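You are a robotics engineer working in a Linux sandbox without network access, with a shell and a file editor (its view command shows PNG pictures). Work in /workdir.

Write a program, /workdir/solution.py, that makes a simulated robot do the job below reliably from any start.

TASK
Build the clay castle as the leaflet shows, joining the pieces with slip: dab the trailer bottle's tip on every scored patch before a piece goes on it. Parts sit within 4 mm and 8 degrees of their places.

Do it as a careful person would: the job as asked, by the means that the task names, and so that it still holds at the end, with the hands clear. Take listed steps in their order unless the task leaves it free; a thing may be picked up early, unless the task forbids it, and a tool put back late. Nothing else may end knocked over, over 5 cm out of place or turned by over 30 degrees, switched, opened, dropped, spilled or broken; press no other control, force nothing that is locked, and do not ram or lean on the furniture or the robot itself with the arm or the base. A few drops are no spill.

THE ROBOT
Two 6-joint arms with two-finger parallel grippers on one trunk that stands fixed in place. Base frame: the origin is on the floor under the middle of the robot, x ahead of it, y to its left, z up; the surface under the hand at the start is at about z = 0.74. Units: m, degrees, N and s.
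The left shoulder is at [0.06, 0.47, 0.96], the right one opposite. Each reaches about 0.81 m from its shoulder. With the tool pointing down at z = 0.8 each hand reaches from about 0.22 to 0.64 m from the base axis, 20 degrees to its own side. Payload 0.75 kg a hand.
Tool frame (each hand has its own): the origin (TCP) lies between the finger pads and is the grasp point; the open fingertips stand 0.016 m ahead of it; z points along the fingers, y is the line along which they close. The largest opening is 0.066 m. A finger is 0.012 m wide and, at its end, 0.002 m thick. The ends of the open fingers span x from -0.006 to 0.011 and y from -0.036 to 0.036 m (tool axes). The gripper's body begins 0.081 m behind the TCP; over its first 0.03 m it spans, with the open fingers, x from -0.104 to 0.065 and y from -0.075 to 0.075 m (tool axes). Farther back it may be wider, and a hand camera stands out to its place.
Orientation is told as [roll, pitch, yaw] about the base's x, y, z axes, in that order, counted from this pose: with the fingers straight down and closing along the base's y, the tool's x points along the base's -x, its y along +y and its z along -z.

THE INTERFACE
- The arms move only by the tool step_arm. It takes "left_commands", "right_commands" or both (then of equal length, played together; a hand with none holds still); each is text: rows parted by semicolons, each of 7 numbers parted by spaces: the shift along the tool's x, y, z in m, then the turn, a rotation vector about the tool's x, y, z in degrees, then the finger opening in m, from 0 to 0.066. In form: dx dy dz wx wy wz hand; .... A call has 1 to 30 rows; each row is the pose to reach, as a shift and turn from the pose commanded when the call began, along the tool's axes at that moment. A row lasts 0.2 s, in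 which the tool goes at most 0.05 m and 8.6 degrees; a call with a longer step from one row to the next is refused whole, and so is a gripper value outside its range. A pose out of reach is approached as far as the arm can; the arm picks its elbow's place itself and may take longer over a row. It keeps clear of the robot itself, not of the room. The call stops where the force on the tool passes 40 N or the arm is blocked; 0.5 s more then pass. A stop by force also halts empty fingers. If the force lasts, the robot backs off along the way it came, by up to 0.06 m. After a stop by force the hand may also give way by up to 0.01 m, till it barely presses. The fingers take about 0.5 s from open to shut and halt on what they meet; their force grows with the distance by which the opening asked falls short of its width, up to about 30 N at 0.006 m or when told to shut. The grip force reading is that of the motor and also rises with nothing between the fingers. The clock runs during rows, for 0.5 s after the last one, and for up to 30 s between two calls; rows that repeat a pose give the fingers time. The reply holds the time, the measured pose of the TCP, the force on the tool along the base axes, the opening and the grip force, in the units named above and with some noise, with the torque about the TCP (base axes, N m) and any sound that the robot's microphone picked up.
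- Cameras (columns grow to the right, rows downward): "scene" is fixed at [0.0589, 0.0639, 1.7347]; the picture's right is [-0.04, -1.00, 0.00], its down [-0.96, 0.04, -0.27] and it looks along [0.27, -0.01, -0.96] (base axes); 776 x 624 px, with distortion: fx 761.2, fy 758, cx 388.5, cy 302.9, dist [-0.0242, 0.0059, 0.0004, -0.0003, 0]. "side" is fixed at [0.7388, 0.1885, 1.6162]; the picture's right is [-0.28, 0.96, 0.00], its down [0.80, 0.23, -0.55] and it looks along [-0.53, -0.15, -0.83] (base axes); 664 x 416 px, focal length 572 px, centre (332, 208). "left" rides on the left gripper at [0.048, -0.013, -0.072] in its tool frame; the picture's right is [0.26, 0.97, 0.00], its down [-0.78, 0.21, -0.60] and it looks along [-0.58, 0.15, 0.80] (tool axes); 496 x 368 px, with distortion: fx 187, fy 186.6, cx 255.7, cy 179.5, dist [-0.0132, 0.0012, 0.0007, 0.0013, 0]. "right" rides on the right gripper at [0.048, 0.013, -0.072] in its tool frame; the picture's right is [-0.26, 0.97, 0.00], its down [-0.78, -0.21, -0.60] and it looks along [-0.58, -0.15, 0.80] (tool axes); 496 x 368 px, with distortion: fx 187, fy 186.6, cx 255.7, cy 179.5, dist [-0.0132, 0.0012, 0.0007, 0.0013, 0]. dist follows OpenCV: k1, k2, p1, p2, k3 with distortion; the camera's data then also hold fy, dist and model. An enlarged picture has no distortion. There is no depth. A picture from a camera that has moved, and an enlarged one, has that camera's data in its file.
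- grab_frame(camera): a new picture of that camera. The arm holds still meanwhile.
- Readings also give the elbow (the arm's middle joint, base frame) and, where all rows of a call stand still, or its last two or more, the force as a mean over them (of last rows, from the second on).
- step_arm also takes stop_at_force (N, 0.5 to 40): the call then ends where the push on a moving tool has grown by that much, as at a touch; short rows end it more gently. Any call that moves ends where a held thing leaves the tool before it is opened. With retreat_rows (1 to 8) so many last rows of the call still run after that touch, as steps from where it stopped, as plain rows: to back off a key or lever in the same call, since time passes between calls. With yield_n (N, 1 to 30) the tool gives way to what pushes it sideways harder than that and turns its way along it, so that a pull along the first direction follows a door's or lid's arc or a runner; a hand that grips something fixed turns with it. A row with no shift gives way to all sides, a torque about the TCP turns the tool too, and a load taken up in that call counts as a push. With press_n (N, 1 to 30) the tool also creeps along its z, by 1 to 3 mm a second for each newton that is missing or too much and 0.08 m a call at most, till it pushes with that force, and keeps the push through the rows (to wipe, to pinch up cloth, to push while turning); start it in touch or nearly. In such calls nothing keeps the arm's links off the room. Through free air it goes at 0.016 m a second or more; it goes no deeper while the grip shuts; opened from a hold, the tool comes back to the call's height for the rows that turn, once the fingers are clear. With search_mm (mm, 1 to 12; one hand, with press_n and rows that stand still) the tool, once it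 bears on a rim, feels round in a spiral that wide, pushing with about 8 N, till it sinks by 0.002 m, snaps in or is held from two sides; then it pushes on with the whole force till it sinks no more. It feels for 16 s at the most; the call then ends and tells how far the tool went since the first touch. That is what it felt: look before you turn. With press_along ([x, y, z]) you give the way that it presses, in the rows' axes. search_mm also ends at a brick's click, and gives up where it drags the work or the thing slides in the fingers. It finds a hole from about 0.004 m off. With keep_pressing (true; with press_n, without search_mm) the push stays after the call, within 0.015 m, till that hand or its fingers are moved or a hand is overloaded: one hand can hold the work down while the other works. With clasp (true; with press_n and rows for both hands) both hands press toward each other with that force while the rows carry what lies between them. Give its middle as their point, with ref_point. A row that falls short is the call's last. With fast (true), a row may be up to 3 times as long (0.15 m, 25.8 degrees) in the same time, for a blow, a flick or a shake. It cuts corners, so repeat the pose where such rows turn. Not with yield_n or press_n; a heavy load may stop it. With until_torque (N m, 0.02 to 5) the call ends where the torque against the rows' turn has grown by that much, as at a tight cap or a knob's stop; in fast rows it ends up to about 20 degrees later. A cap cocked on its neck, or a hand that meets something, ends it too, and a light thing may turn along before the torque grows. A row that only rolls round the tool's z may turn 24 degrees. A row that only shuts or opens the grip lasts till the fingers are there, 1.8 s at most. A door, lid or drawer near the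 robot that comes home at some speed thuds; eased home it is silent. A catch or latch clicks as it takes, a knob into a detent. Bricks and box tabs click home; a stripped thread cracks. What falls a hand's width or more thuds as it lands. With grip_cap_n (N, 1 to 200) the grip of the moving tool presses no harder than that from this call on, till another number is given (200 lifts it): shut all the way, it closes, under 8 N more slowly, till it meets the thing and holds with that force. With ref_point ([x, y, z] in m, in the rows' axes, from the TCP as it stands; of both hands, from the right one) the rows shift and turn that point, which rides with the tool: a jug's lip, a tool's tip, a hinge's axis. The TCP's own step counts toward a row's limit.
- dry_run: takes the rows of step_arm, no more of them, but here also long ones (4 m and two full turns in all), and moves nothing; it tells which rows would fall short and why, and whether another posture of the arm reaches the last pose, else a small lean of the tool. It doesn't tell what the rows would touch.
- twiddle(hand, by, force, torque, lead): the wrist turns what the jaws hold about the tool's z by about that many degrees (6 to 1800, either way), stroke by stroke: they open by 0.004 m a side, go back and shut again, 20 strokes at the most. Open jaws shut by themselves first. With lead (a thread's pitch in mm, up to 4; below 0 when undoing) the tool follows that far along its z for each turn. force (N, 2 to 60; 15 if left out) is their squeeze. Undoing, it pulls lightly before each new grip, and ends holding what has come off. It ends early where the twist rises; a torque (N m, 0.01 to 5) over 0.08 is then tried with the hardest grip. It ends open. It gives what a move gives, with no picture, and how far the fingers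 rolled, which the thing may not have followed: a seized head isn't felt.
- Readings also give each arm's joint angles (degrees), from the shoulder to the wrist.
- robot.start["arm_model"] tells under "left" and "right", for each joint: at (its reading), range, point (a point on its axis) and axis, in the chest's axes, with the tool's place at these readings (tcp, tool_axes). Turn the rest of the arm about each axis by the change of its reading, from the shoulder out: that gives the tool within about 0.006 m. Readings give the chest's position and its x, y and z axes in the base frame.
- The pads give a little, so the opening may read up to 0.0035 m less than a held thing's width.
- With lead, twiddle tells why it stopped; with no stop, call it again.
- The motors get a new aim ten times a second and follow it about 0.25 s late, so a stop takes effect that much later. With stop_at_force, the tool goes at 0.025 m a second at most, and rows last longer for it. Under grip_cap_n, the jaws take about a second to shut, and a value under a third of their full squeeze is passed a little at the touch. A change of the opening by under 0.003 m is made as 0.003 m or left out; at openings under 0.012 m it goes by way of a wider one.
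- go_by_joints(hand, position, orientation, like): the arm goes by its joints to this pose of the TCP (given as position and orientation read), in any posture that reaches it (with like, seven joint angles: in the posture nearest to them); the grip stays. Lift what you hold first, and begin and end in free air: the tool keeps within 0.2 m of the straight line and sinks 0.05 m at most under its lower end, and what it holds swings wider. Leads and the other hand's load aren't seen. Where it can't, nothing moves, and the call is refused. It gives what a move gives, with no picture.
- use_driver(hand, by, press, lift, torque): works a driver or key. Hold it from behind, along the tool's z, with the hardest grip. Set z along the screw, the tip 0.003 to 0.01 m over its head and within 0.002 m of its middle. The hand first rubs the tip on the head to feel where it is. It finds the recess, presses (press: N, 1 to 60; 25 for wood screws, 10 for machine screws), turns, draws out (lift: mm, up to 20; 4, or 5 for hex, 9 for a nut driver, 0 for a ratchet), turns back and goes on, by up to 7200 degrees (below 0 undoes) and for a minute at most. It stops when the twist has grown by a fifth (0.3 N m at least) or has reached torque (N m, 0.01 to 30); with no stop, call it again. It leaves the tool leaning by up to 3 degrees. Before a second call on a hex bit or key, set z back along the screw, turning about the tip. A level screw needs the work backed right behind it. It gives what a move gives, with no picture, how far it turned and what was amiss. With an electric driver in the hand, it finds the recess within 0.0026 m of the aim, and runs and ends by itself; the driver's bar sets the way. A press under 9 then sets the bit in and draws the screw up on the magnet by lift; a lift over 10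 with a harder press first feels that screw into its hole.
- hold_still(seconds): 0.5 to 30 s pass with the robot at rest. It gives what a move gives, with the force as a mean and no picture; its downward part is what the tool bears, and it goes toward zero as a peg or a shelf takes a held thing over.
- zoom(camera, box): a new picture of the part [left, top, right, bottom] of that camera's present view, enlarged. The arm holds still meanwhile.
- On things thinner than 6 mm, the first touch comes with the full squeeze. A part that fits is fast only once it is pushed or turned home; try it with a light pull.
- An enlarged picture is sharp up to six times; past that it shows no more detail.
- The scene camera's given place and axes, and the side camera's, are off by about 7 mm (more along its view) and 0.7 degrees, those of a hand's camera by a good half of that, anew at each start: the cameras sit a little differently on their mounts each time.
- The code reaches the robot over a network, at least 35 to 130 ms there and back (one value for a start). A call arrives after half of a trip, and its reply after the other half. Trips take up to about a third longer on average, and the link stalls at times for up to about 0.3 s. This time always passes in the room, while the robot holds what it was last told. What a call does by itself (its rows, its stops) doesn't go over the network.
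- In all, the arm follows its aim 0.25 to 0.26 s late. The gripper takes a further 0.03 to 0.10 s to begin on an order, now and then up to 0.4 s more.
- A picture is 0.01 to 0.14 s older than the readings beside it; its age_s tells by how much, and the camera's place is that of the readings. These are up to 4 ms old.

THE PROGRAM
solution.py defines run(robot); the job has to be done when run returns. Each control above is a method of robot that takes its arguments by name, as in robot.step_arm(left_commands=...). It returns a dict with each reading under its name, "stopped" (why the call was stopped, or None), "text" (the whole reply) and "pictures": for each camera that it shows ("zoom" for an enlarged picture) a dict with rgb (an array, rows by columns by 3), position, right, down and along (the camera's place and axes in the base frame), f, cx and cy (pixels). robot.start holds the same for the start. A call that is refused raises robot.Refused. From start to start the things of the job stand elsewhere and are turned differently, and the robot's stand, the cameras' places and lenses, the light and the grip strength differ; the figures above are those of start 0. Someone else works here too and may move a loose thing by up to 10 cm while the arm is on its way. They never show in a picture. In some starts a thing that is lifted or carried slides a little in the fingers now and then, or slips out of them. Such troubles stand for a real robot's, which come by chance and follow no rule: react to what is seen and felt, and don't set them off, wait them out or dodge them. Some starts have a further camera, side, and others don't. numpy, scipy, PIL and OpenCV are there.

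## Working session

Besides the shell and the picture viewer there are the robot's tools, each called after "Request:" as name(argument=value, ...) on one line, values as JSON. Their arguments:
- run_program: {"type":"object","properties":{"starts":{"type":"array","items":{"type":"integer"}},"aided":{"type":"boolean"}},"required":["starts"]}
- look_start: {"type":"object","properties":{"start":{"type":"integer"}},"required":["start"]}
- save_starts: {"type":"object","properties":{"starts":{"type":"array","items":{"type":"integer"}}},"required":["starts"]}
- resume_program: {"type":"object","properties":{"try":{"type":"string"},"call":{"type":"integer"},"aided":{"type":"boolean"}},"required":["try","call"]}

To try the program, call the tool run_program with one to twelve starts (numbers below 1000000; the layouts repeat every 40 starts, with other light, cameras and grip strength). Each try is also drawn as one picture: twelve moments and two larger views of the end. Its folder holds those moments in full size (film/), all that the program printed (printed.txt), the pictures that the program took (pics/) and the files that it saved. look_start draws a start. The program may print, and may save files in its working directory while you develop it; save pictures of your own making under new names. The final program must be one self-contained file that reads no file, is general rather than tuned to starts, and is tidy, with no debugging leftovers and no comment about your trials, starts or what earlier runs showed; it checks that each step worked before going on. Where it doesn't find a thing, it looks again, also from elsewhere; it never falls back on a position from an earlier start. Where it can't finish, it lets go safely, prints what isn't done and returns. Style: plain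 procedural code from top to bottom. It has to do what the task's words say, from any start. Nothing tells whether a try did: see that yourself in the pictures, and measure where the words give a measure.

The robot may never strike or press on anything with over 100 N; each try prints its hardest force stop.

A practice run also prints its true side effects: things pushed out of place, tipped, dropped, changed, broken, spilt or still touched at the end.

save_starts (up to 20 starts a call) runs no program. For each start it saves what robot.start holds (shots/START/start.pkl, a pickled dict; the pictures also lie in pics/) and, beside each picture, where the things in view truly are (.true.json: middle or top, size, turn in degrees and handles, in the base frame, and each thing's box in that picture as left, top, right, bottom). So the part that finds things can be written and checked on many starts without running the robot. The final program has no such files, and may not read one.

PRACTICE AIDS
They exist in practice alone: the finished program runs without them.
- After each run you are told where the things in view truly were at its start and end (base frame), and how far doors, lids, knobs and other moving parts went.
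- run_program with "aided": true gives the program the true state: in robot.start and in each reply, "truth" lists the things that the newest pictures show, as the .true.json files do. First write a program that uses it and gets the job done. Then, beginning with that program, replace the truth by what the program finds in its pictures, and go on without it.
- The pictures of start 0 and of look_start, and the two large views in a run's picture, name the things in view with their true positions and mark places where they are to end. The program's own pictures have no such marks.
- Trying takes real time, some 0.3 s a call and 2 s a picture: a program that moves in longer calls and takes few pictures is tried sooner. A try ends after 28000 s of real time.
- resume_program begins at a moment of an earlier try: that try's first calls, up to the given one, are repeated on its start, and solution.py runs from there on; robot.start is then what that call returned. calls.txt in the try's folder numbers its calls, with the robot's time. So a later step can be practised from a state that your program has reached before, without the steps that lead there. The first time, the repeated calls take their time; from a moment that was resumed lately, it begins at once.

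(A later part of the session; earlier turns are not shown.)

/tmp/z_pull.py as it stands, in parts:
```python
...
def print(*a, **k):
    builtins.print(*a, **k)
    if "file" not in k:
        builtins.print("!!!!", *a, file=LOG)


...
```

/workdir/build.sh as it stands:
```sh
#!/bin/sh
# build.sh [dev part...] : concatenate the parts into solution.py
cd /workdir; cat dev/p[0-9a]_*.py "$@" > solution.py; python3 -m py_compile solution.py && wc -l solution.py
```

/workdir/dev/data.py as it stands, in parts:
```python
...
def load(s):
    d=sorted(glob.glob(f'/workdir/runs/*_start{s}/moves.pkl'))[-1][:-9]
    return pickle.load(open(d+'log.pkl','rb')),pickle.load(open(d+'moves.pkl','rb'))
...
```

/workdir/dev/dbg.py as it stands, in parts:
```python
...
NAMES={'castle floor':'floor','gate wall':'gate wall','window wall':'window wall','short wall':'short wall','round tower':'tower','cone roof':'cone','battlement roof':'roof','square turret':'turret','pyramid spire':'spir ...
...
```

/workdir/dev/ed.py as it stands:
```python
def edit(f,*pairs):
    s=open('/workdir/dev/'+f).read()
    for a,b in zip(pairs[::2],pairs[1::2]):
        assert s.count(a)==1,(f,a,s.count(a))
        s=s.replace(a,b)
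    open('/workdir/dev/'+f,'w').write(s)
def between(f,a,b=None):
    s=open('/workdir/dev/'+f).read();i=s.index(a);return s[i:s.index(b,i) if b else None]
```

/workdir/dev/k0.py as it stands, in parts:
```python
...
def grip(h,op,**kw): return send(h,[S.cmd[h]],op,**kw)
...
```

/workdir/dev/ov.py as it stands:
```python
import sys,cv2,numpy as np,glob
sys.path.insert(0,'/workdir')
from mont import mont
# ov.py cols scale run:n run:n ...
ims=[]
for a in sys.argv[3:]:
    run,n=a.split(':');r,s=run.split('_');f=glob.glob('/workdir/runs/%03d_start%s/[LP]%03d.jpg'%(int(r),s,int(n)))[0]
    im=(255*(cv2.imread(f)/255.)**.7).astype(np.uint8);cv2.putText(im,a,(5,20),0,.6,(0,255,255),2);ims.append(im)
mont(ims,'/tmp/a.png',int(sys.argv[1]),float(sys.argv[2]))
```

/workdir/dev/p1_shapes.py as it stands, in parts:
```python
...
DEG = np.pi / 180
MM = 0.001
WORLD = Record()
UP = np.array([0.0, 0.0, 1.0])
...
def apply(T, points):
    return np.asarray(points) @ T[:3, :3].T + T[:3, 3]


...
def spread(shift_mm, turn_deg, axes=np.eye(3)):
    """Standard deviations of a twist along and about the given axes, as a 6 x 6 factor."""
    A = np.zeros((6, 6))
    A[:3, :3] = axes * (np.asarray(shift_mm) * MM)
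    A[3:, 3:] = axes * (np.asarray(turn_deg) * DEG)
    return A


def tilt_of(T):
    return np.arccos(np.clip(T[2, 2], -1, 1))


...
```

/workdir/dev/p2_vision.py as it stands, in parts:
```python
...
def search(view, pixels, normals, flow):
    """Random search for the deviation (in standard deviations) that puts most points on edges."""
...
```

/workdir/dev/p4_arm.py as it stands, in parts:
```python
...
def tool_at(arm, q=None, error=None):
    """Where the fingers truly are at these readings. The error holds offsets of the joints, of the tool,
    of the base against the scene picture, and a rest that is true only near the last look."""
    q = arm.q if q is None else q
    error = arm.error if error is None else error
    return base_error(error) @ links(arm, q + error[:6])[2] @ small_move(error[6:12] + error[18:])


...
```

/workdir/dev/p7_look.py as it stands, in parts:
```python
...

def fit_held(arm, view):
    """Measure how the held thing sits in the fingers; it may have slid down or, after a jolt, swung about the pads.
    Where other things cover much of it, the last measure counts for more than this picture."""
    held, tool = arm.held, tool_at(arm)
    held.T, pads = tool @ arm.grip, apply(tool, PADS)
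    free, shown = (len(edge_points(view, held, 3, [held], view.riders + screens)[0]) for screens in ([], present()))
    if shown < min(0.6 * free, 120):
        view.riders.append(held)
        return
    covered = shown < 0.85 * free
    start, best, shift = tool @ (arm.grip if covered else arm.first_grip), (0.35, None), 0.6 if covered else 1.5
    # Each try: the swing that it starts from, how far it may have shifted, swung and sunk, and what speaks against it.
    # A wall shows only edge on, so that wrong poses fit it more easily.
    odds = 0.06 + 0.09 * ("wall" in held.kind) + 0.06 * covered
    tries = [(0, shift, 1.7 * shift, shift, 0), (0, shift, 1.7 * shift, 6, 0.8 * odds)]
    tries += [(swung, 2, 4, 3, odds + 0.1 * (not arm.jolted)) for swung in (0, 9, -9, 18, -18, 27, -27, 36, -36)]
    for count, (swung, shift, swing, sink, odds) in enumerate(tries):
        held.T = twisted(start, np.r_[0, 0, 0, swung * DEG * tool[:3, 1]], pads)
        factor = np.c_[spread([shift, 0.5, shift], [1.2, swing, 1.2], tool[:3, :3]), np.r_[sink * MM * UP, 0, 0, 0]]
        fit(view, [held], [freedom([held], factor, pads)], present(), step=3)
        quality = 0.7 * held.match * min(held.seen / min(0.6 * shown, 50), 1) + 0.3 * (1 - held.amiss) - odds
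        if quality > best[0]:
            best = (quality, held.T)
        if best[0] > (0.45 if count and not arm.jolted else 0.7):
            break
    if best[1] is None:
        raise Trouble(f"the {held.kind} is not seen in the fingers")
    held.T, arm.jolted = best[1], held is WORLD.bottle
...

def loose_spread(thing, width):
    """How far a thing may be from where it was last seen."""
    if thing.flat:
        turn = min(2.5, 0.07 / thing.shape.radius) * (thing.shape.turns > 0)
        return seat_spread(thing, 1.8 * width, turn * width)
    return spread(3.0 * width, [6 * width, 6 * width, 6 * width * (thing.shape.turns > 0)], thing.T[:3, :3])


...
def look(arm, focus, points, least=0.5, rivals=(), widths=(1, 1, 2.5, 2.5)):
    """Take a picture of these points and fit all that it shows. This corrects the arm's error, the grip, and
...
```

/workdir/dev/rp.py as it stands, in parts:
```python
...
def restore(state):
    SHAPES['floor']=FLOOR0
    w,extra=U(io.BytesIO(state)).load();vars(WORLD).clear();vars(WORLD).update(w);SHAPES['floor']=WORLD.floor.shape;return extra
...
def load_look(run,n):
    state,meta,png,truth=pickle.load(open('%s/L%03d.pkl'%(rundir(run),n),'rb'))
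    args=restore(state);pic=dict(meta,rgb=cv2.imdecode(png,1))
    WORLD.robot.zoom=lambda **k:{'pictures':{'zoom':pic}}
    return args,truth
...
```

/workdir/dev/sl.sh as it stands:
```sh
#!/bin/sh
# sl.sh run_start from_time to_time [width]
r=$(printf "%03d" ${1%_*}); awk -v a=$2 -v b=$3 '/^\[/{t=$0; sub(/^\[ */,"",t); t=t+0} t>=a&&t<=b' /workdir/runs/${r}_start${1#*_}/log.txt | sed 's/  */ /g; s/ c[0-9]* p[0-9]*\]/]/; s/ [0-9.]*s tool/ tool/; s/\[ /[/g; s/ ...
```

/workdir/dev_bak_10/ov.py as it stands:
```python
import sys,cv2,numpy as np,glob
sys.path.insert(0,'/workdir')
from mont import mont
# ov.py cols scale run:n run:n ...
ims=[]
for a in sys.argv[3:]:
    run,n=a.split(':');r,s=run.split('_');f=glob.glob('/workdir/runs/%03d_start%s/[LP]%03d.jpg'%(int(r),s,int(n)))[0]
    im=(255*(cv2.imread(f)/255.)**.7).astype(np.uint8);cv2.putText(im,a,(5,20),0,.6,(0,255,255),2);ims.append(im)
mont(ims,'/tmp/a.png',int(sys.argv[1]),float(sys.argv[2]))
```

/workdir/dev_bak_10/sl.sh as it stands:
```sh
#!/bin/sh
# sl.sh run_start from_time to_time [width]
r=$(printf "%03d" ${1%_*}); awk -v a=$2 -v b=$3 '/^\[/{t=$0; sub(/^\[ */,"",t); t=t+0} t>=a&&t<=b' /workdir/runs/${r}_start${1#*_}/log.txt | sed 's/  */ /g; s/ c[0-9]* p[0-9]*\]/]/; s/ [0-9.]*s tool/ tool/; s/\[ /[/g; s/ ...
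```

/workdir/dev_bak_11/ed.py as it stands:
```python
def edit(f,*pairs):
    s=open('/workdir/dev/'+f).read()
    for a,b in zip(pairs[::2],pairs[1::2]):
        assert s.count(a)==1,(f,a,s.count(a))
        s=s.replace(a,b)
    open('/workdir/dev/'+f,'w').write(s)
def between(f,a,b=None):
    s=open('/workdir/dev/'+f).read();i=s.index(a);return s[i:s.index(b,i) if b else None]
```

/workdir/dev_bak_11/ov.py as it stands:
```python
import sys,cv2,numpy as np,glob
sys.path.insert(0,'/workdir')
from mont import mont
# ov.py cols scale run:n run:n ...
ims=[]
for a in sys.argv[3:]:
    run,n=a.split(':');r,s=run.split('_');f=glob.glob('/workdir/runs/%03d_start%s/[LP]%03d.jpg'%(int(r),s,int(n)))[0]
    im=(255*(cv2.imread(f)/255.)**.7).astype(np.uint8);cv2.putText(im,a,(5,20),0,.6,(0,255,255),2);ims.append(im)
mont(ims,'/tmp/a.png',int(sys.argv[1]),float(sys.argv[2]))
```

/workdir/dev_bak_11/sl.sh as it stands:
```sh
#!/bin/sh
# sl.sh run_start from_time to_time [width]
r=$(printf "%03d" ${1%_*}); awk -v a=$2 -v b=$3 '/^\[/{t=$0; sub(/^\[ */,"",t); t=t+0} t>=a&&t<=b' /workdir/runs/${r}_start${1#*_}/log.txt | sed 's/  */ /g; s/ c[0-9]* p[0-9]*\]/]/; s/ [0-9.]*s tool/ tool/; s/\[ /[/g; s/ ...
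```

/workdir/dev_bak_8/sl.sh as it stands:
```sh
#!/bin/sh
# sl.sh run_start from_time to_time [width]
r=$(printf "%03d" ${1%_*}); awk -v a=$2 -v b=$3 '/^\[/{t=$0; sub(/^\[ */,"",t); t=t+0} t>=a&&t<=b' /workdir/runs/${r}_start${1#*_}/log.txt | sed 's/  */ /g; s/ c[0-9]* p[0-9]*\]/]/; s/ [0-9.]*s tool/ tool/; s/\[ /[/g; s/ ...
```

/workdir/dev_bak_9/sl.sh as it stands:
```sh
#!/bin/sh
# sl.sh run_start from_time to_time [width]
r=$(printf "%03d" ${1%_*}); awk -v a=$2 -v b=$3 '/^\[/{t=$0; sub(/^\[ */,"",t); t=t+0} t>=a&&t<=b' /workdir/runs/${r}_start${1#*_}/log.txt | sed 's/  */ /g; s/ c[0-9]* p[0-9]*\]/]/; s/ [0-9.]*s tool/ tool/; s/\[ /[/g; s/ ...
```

```bash
cd /workdir/dev; cat > /tmp/f.py <<'E'
import pickle
for n in range(33,44):
    try: state,meta,png,truth=pickle.load(open('/workdir/runs/059_start6047/L%03d.pkl'%n,'rb'))
    except Exception as e: continue
    print(n,[(t['name'][:8],t['centre'],t['yaw'],t['tilt'],t.get('foot_top_z')) for t in truth if t['name'] in('window wall','castle floor')])
E
python3 /tmp/f.py; python3 ov.py 3 1.0 59_6047:35 59_6047:36 59_6047:37 59_6047:39 59_6047:40 59_6047:41; sh sl.sh 59_6047 205 226 200
```

```text
33 [('castle f', [0.419, -0.07, 0.753], -90.0, 0, [0.748, 0.758]), ('window w', [0.445, 0.105, 0.776], -90.0, 0, [0.748, 0.803])]
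34 [('castle f', [0.419, -0.07, 0.753], -90.0, 0, [0.748, 0.758]), ('window w', [0.445, 0.105, 0.776], -90.0, 0, [0.748, 0.803])]
35 [('castle f', [0.419, -0.07, 0.753], -90.0, 0, [0.748, 0.758]), ('window w', [0.445, 0.105, 0.776], -90.0, 0, [0.748, 0.803])]
36 [('castle f', [0.419, -0.07, 0.753], -90.0, 0, [0.748, 0.758]), ('window w', [0.442, -0.072, 0.813], -91.0, 1, [0.786, 0.841])]
37 [('castle f', [0.419, -0.07, 0.753], -90.0, 0, [0.748, 0.758]), ('window w', [0.447, -0.071, 0.809], -89.0, 5, [0.78, 0.837])]
38 [('castle f', [0.419, -0.07, 0.753], -90.0, 0, [0.748, 0.758]), ('window w', [0.448, -0.067, 0.807], -89.0, 5, [0.779, 0.835])]
39 [('castle f', [0.419, -0.07, 0.753], -90.0, 0, [0.748, 0.758]), ('window w', [0.45, -0.07, 0.814], -89.0, 6, [0.786, 0.842])]
40 [('castle f', [0.419, -0.07, 0.753], -90.0, 0, [0.748, 0.758]), ('window w', [0.45, -0.071, 0.795], -89.0, 6, [0.766, 0.823])]
41 [('castle f', [0.419, -0.07, 0.753], -90.0, 0, [0.748, 0.758]), ('window w', [0.45, -0.069, 0.787], -89.0, 5, [0.758, 0.816])]
42 [('castle f', [0.419, -0.07, 0.753], -90.0, 0, [0.748, 0.758]), ('window w', [0.45, -0.069, 0.787], -89.0, 5, [0.758, 0.816])]
43 [('castle f', [0.419, -0.07, 0.753], -90.0, 0, [0.748, 0.758]), ('window w', [0.45, -0.069, 0.787], -89.0, 5, [0.758, 0.816])]
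[207] L32 r q1.07 h0.96 tool[-0.1 0. 0.2][0 0. -0.] held(286)[3.1 -0.1 -1.3][0 1.8 -0.1] true-mine [-3.7 -4.9 -0.5]
[207] put_down bottle on stand
[210] miss [0.6 -0.7 -3.3][-0.5 0.4 0.2] F [0.3, -0.5, 1.5]
[210] L33 r q0.89 h0.90 tool[-0.3 0.4 -0.4][0.1 -0.2 0.] stand(66,0.91,0.77)[-0.5 0.4 -0.][0 0. -0.] held(263)[0.3 0.1 -0.][-0.1 0.1 -0.1] true-mine [-0.8 0.4 0.8]
[212] miss [-0.3 0.4 0.3][0. -0.1 0.2] F [0.2, 0.2, 1.9]
[212] L34 r q0.88 h0.93 tool[-0.2 -0.3 -0.2][0 -0.1 -0.] stand(62,0.90,0.76)[-0.2 0. -0.][0 0. -0.] held(264)[0 0. -0.][0. 0 0.1] true-mine [-0.6 0.6 0.9]
[215] touch miss [0.4 1. 2.1][0.1 -0.2 -0.3] F [0.6, -0.8, 3.6]
[215] touch_down -> -0.4 0.0s
[217] fingers 62.4 -> 61.9
[219] pick window wall left tilt 30 at [466.3 99.4 748.] cost 2.0 
[226] miss [-0.1 1.1 1.8][0. 0.1 -0.2] F [1.5, -0.4, 1.8]
[226] L35 l q0.76 h tool[-0.9 -1.1 0.9][0.2 -0.4 0.1] window wall(246,0.78,0.74)[0.5 0.2 0.][0 0. -0.]
```

View /tmp/a.png

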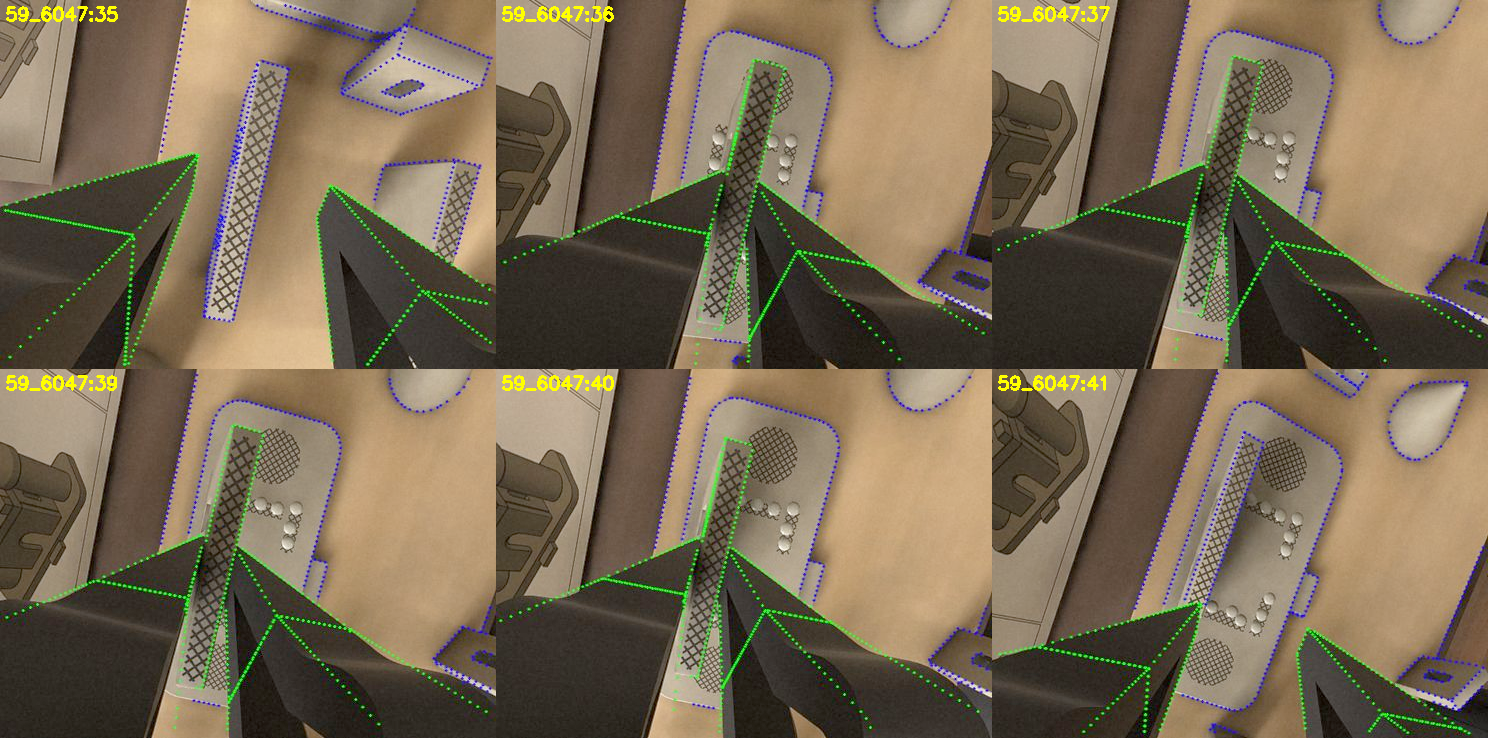

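```bash
cd /workdir/dev; cat > padstat.py <<'E'
exec(open('/workdir/dev/rp.py').read())
import re,collections
R=collections.defaultdict(list)
for d in sorted(sum([glob.glob('/workdir/runs/%03d_start*'%int(r)) for r in sys.argv[1:]],[])):
    if '5019' in d and '059' not in d: continue
    L=open(d+'/log.txt').read().split('\n');kind=None;last=None
    for l in L:
        if 'bring_to_castle' in l: kind=l.split('bring_to_castle')[1].strip()
        m=re.search(r'\] L(\d+) ',l)
        if m and kind and 'held(' in l: last=int(m[1])
        if 'touch' in l and kind and last:
            state,meta,png,truth=pickle.load(open(d+'/L%03d.pkl'%last,'rb'));arm=restore(state)[0]
            if arm.held is not None:
                G=arm.grip[:3,:3]
                if arm.held.shape.turns:
                    n=G[:,np.abs(G[1]).argmax()];n=n*np.sign(n[1]);e=np.array([n[2],-n[0]])/DEG
                else: e=np.array([-G[1,2]*np.sign(G[2,2]),0])/DEG
                c=[t for t in truth if NAMES.get(t['name'])==kind];t=min(c,key=lambda t:np.linalg.norm(np.array(t['centre'])-tool_at(arm)[:3,3])) if c else {'tilt':-1}
                R[kind].append(np.r_[e,t['tilt']])
                if np.abs(e).max()>2 or t['tilt']>2: print(d[-13:],last,kind,e.round(1),t['tilt'])
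            kind=last=None
for k,v in R.items():
    v=np.array(v);print(k,len(v),'median',np.median(v,0).round(2),'rms',np.sqrt((v**2).mean(0)).round(2),'mad',(1.48*np.median(np.abs(v),0)).round(2), 'corr',np.corrcoef(np.abs(v[:,0]),v[:,2])[0,1].round(2))
E
python3 padstat.py 54 56 57 58 59
```

```text
054_start4047 39 window wall [-1.9 -1. ] 3
059_start6047 40 window wall [-4.8 -2. ] 6
059_start6052 55 gate wall [-2.1  0.2] 2
059_start6054 71 roof [-0.8  5.5] 1
window wall 49 median [-0.25  0.04  0.  ] rms [0.94 0.42 1.13] mad [0.62 0.29 0.  ] corr 0.81
short wall 98 median [-0.27 -0.59  1.  ] rms [0.69 0.78 0.96] mad [0.73 0.95 1.48] corr 0.05
gate wall 49 median [-0.12  0.15  0.  ] rms [0.54 0.25 0.7 ] mad [0.54 0.27 0.  ] corr 0.35
roof 49 median [-0.13 -0.02  1.  ] rms [0.38 0.81 0.73] mad [0.32 0.22 1.48] corr 0.02
turret 48 median [0.23 0.01 1.  ] rms [0.58 0.33 1.44] mad [0.53 0.28 1.48] corr 0.11
spire 49 median [-0.16 -0.13  0.  ] rms [0.35 0.29 0.82] mad [0.27 0.27 0.  ] corr 0.52
tower 96 median [-0.02  0.    1.  ] rms [0.62 0.   1.19] mad [0.64 0.   1.48] corr 0.02
cone 96 median [-0.07  0.    1.  ] rms [0.45 0.   1.03] mad [0.36 0.   1.48] corr 0.18
```

```bash
cd /workdir/dev; cat > /tmp/e.py <<'E'
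from ed import *
edit('p7_look.py','''    odds = 0.06 + 0.09 * ("wall" in held.kind) + 0.06 * covered
''','''    odds, (lean, turn) = (0.15, (0.35, 0.8)) if "wall" in held.kind else (0.06, (1.0, 1.2))
    odds += 0.06 * covered
''','''        factor = np.c_[spread([shift, 0.5, shift], [1.2, swing, 1.2], tool[:3, :3]), np.r_[sink * MM * UP, 0, 0, 0]]
''','''        factor = np.c_[spread([shift, 0.5, shift], [lean, swing, turn], tool[:3, :3]), np.r_[sink * MM * UP, 0, 0, 0]]
''')
E
cp p7_look.py /tmp/p7_old.py; PYTHONPATH=. python3 /tmp/e.py; cat > wallbench.py <<'E'
exec(open('/workdir/dev/rp.py').read())
import re,collections
new_fit_held=fit_held
src=open('/tmp/p7_old.py').read();src=src[src.index('def fit_held'):src.index('def loose_spread')];exec(src);old_fit_held=fit_held
R=collections.defaultdict(list)
for d in sorted(sum([glob.glob('/workdir/runs/%03d_start*'%int(r)) for r in sys.argv[1:]],[])):
    if '5019' in d and '059' not in d: continue
    kind=None
    for l in open(d+'/log.txt'):
        if 'bring_to_castle' in l: kind=l.split('bring_to_castle')[1].strip()
        if 'touch' in l: kind=None
        m=re.search(r'\] L(\d+) ',l)
        if m and kind and 'wall' in kind and 'held(' in l:
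            row=[]
            for fit_held in (old_fit_held,new_fit_held):
                args,truth=load_look(os.path.basename(d),int(m[1]));arm=args[0]
                try: look(*args)
                except Trouble: row=None;print('trouble',d[-13:],m[1],fit_held is new_fit_held);break
                T=tool_at(arm)@arm.grip;c=apply(T,arm.held.shape.middle);fc=apply(WORLD.floor.T,[0,-.0065,.005])
                t=min([t for t in truth if NAMES.get(t['name'])==kind],key=lambda t:np.linalg.norm(np.array(t['centre'])-c))
                f=[t for t in truth if t['name']=='castle floor']
                if not f: row=None;break
                e=((np.array(t['centre'])-f[0]['centre'])-(c-fc))@T[:3,:3]/MM
                row+=[*e,tilt_of(T)/DEG-t['tilt'],arm.held.match]
            if row:
                R[kind].append(row)
                if abs(row[1]-row[6])>1: print(d[-13:],m[1],kind,np.round(row,1))
for k,v in R.items():
    v=np.array(v);print(k,len(v),'rms',np.sqrt((v**2).mean(0)).round(2),'mean',v.mean(0).round(2))
E
OMP_NUM_THREADS=1 timeout 560 python3 wallbench.py 58 59
```

```text
058_start6000 51 short wall [-0.7 -1.   1.2  1.5  0.7 -0.5  0.2  1.1 -0.9  0.8]
058_start6009 51 short wall [ 1.  -1.5  0.4  0.9  1.   0.8 -0.   0.4  0.3  0.8]
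059_start6047 36 window wall [ 0.1 -2.1 -0.4  4.6  0.9  0.8  0.1  0.2  1.4  0.9]
window wall 75 rms [0.63 0.64 0.86 1.28 0.83 0.59 0.6  0.92 1.19 0.83] mean [ 0.32 -0.2   0.54 -0.19  0.83  0.3  -0.15  0.63 -0.21  0.83]
short wall 142 rms [0.98 0.6  1.68 0.75 0.79 0.98 0.58 1.56 0.69 0.78] mean [-0.15 -0.02  1.42 -0.1   0.79 -0.07 -0.01  1.21 -0.1   0.77]
gate wall 75 rms [0.64 0.6  1.3  0.51 0.78 0.65 0.6  1.18 0.52 0.78] mean [ 0.11 -0.13  0.7   0.01  0.78  0.12 -0.16  0.74  0.04  0.78]
```

```bash
cd /workdir/dev; sh sl.sh 59_5019 180 192 170;  sh sl.sh 59_2022 800 850 200; sh sl.sh 59_6041 440 462 200
```

```text
[180] L28 l q0.80 h tool[-0.1 -0.3 0.1][0 -0.1 -0.] tower(147,0.82,0.67)[0.3 -2.4 -1.1][-0.1 -2.1 0.6]
[180] pick window wall left tilt 30 at [541.9 35.3 748.] cost 5.4 
[184] miss [1.8 -0.3 2.4][0.1 0 -0.1] F [2.9, -1.2, 1.0]
[184] L29 l q0.66 h tool[-0.1 -0.2 0.4][-0.2 -0.2 -0.] window wall(277,0.80,0.38)[-0.3 0.4 -0.][0. 0.1 0.2]
[187] miss [-1.5 0.3 0.9][0.3 0 -0.2] F [-1.7, 1.4, 1.2]
[189] miss [1. 0.2 2.][-0.3 0.2 0.4] F [2.0, -1.0, 2.4]
[191] miss [-1.6 0.7 -3.8][0.2 0.2 0.1] F [4.9, -2.5, 2.1]
!!!! 191 s: the fingers did not get around the window wall
[191] recover 
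[801] fingers 59.8 -> 59.8
[802] measure_castle -1
[808] L124 l q0.80 h tool[-1. -0.2 0.1][-0.1 0.3 -0.] tower(69,0.92,0.75)[-0.2 0.3 -0.][0 0. -0.] floor(624,0.82,0.79)[-0.2 -0.7 0.][0.1 -0.1 -0.1] true-mine [1.4 -0.2 1.2]
[808] SEAT tower off [0.3 0.4] true-mine [1.3 -0.1 1.2]
[808] take_in tower age [120]
[808] measure_castle 1
[812] L125 l q0.80 h tool[-0.6 0. -0.4][-0.1 -0.1 0.] floor(722,0.82,0.71)[0.2 0.1 -0.][0.1 0. -0.1]
[812] seats true-mine win -0.2 0.2 sho -0.5 0.1 sho -0.3 -0.0 gat -0.3 -0.8 roo -0.7 -0.8 tur -1.0 -0.7 spi 0.1 -0.4 tow -0.4 0.3
[812] pick tower right tilt 49 at [469.5 163.4 748.2] cost 4.3 
[826] miss [-2.6 0.8 0.7][0.1 0.2 0.5] F [0.9, 0.9, 2.3]
[826] L126 r q0.81 h tool[0.3 0.5 -0.7][-0.1 0.1 -0.] tower(173,0.83,0.61)[-0.7 -1.5 1.1][-0.1 0.3 -0.]
[829] miss [-0.1 -2.5 -3.7][-0.9 0.3 -0.4] F [-2.9, -6.4, 2.5]
[831] miss [-1.2 -1. -3.5][-0.3 0.2 -0.] F [-3.6, -6.6, 2.7]
[833] miss [0.6 1.7 3.9][0.4 -0.2 0.2] F [-1.8, -1.6, 3.2]
!!!! 833 s: the fingers did not get around the tower
[833] recover 
[842] P127 0.3s lost [] tipped [('bottle', 0), ('tower', 1), ('cone', 0)] unknown []
[842] ROUND ['tower']
[842] pick tower right tilt 49 at [468.8 161.9 749.3] cost 4.1 
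[441] touch miss [1.2 0.6 3.3][0.1 -0.5 0.2] F [-1.1, -0.3, 4.8]
[441] touch_down -> 0.8 0.0s
[442] fingers 62.4 -> 62.3
[444] pick roof right tilt 0 at [478.1 -295.2 748.] cost 1.7 
[450] miss [2.3 -0.1 3.5][0.1 -0.6 0.1] F [1.7, 0.0, 1.6]
[450] L71 r q0.27 h tool[0.2 -0.1 -0.4][0. 0.1 -0.] roof(424,0.29,0.22)[0. 0. 0.][0. 0. 0.]
!!!! 450 s: the roof is not where the right hand expected it
[450] recover 
[456] P72 1.9s lost [] tipped [('bottle', 0), ('tower', 2)] unknown []
```

```bash
cd /workdir; ./build.sh dev/z_debug.py; awk 'length>120' dev/p[0-9a]_*.py
```

```text
2869 solution.py
```

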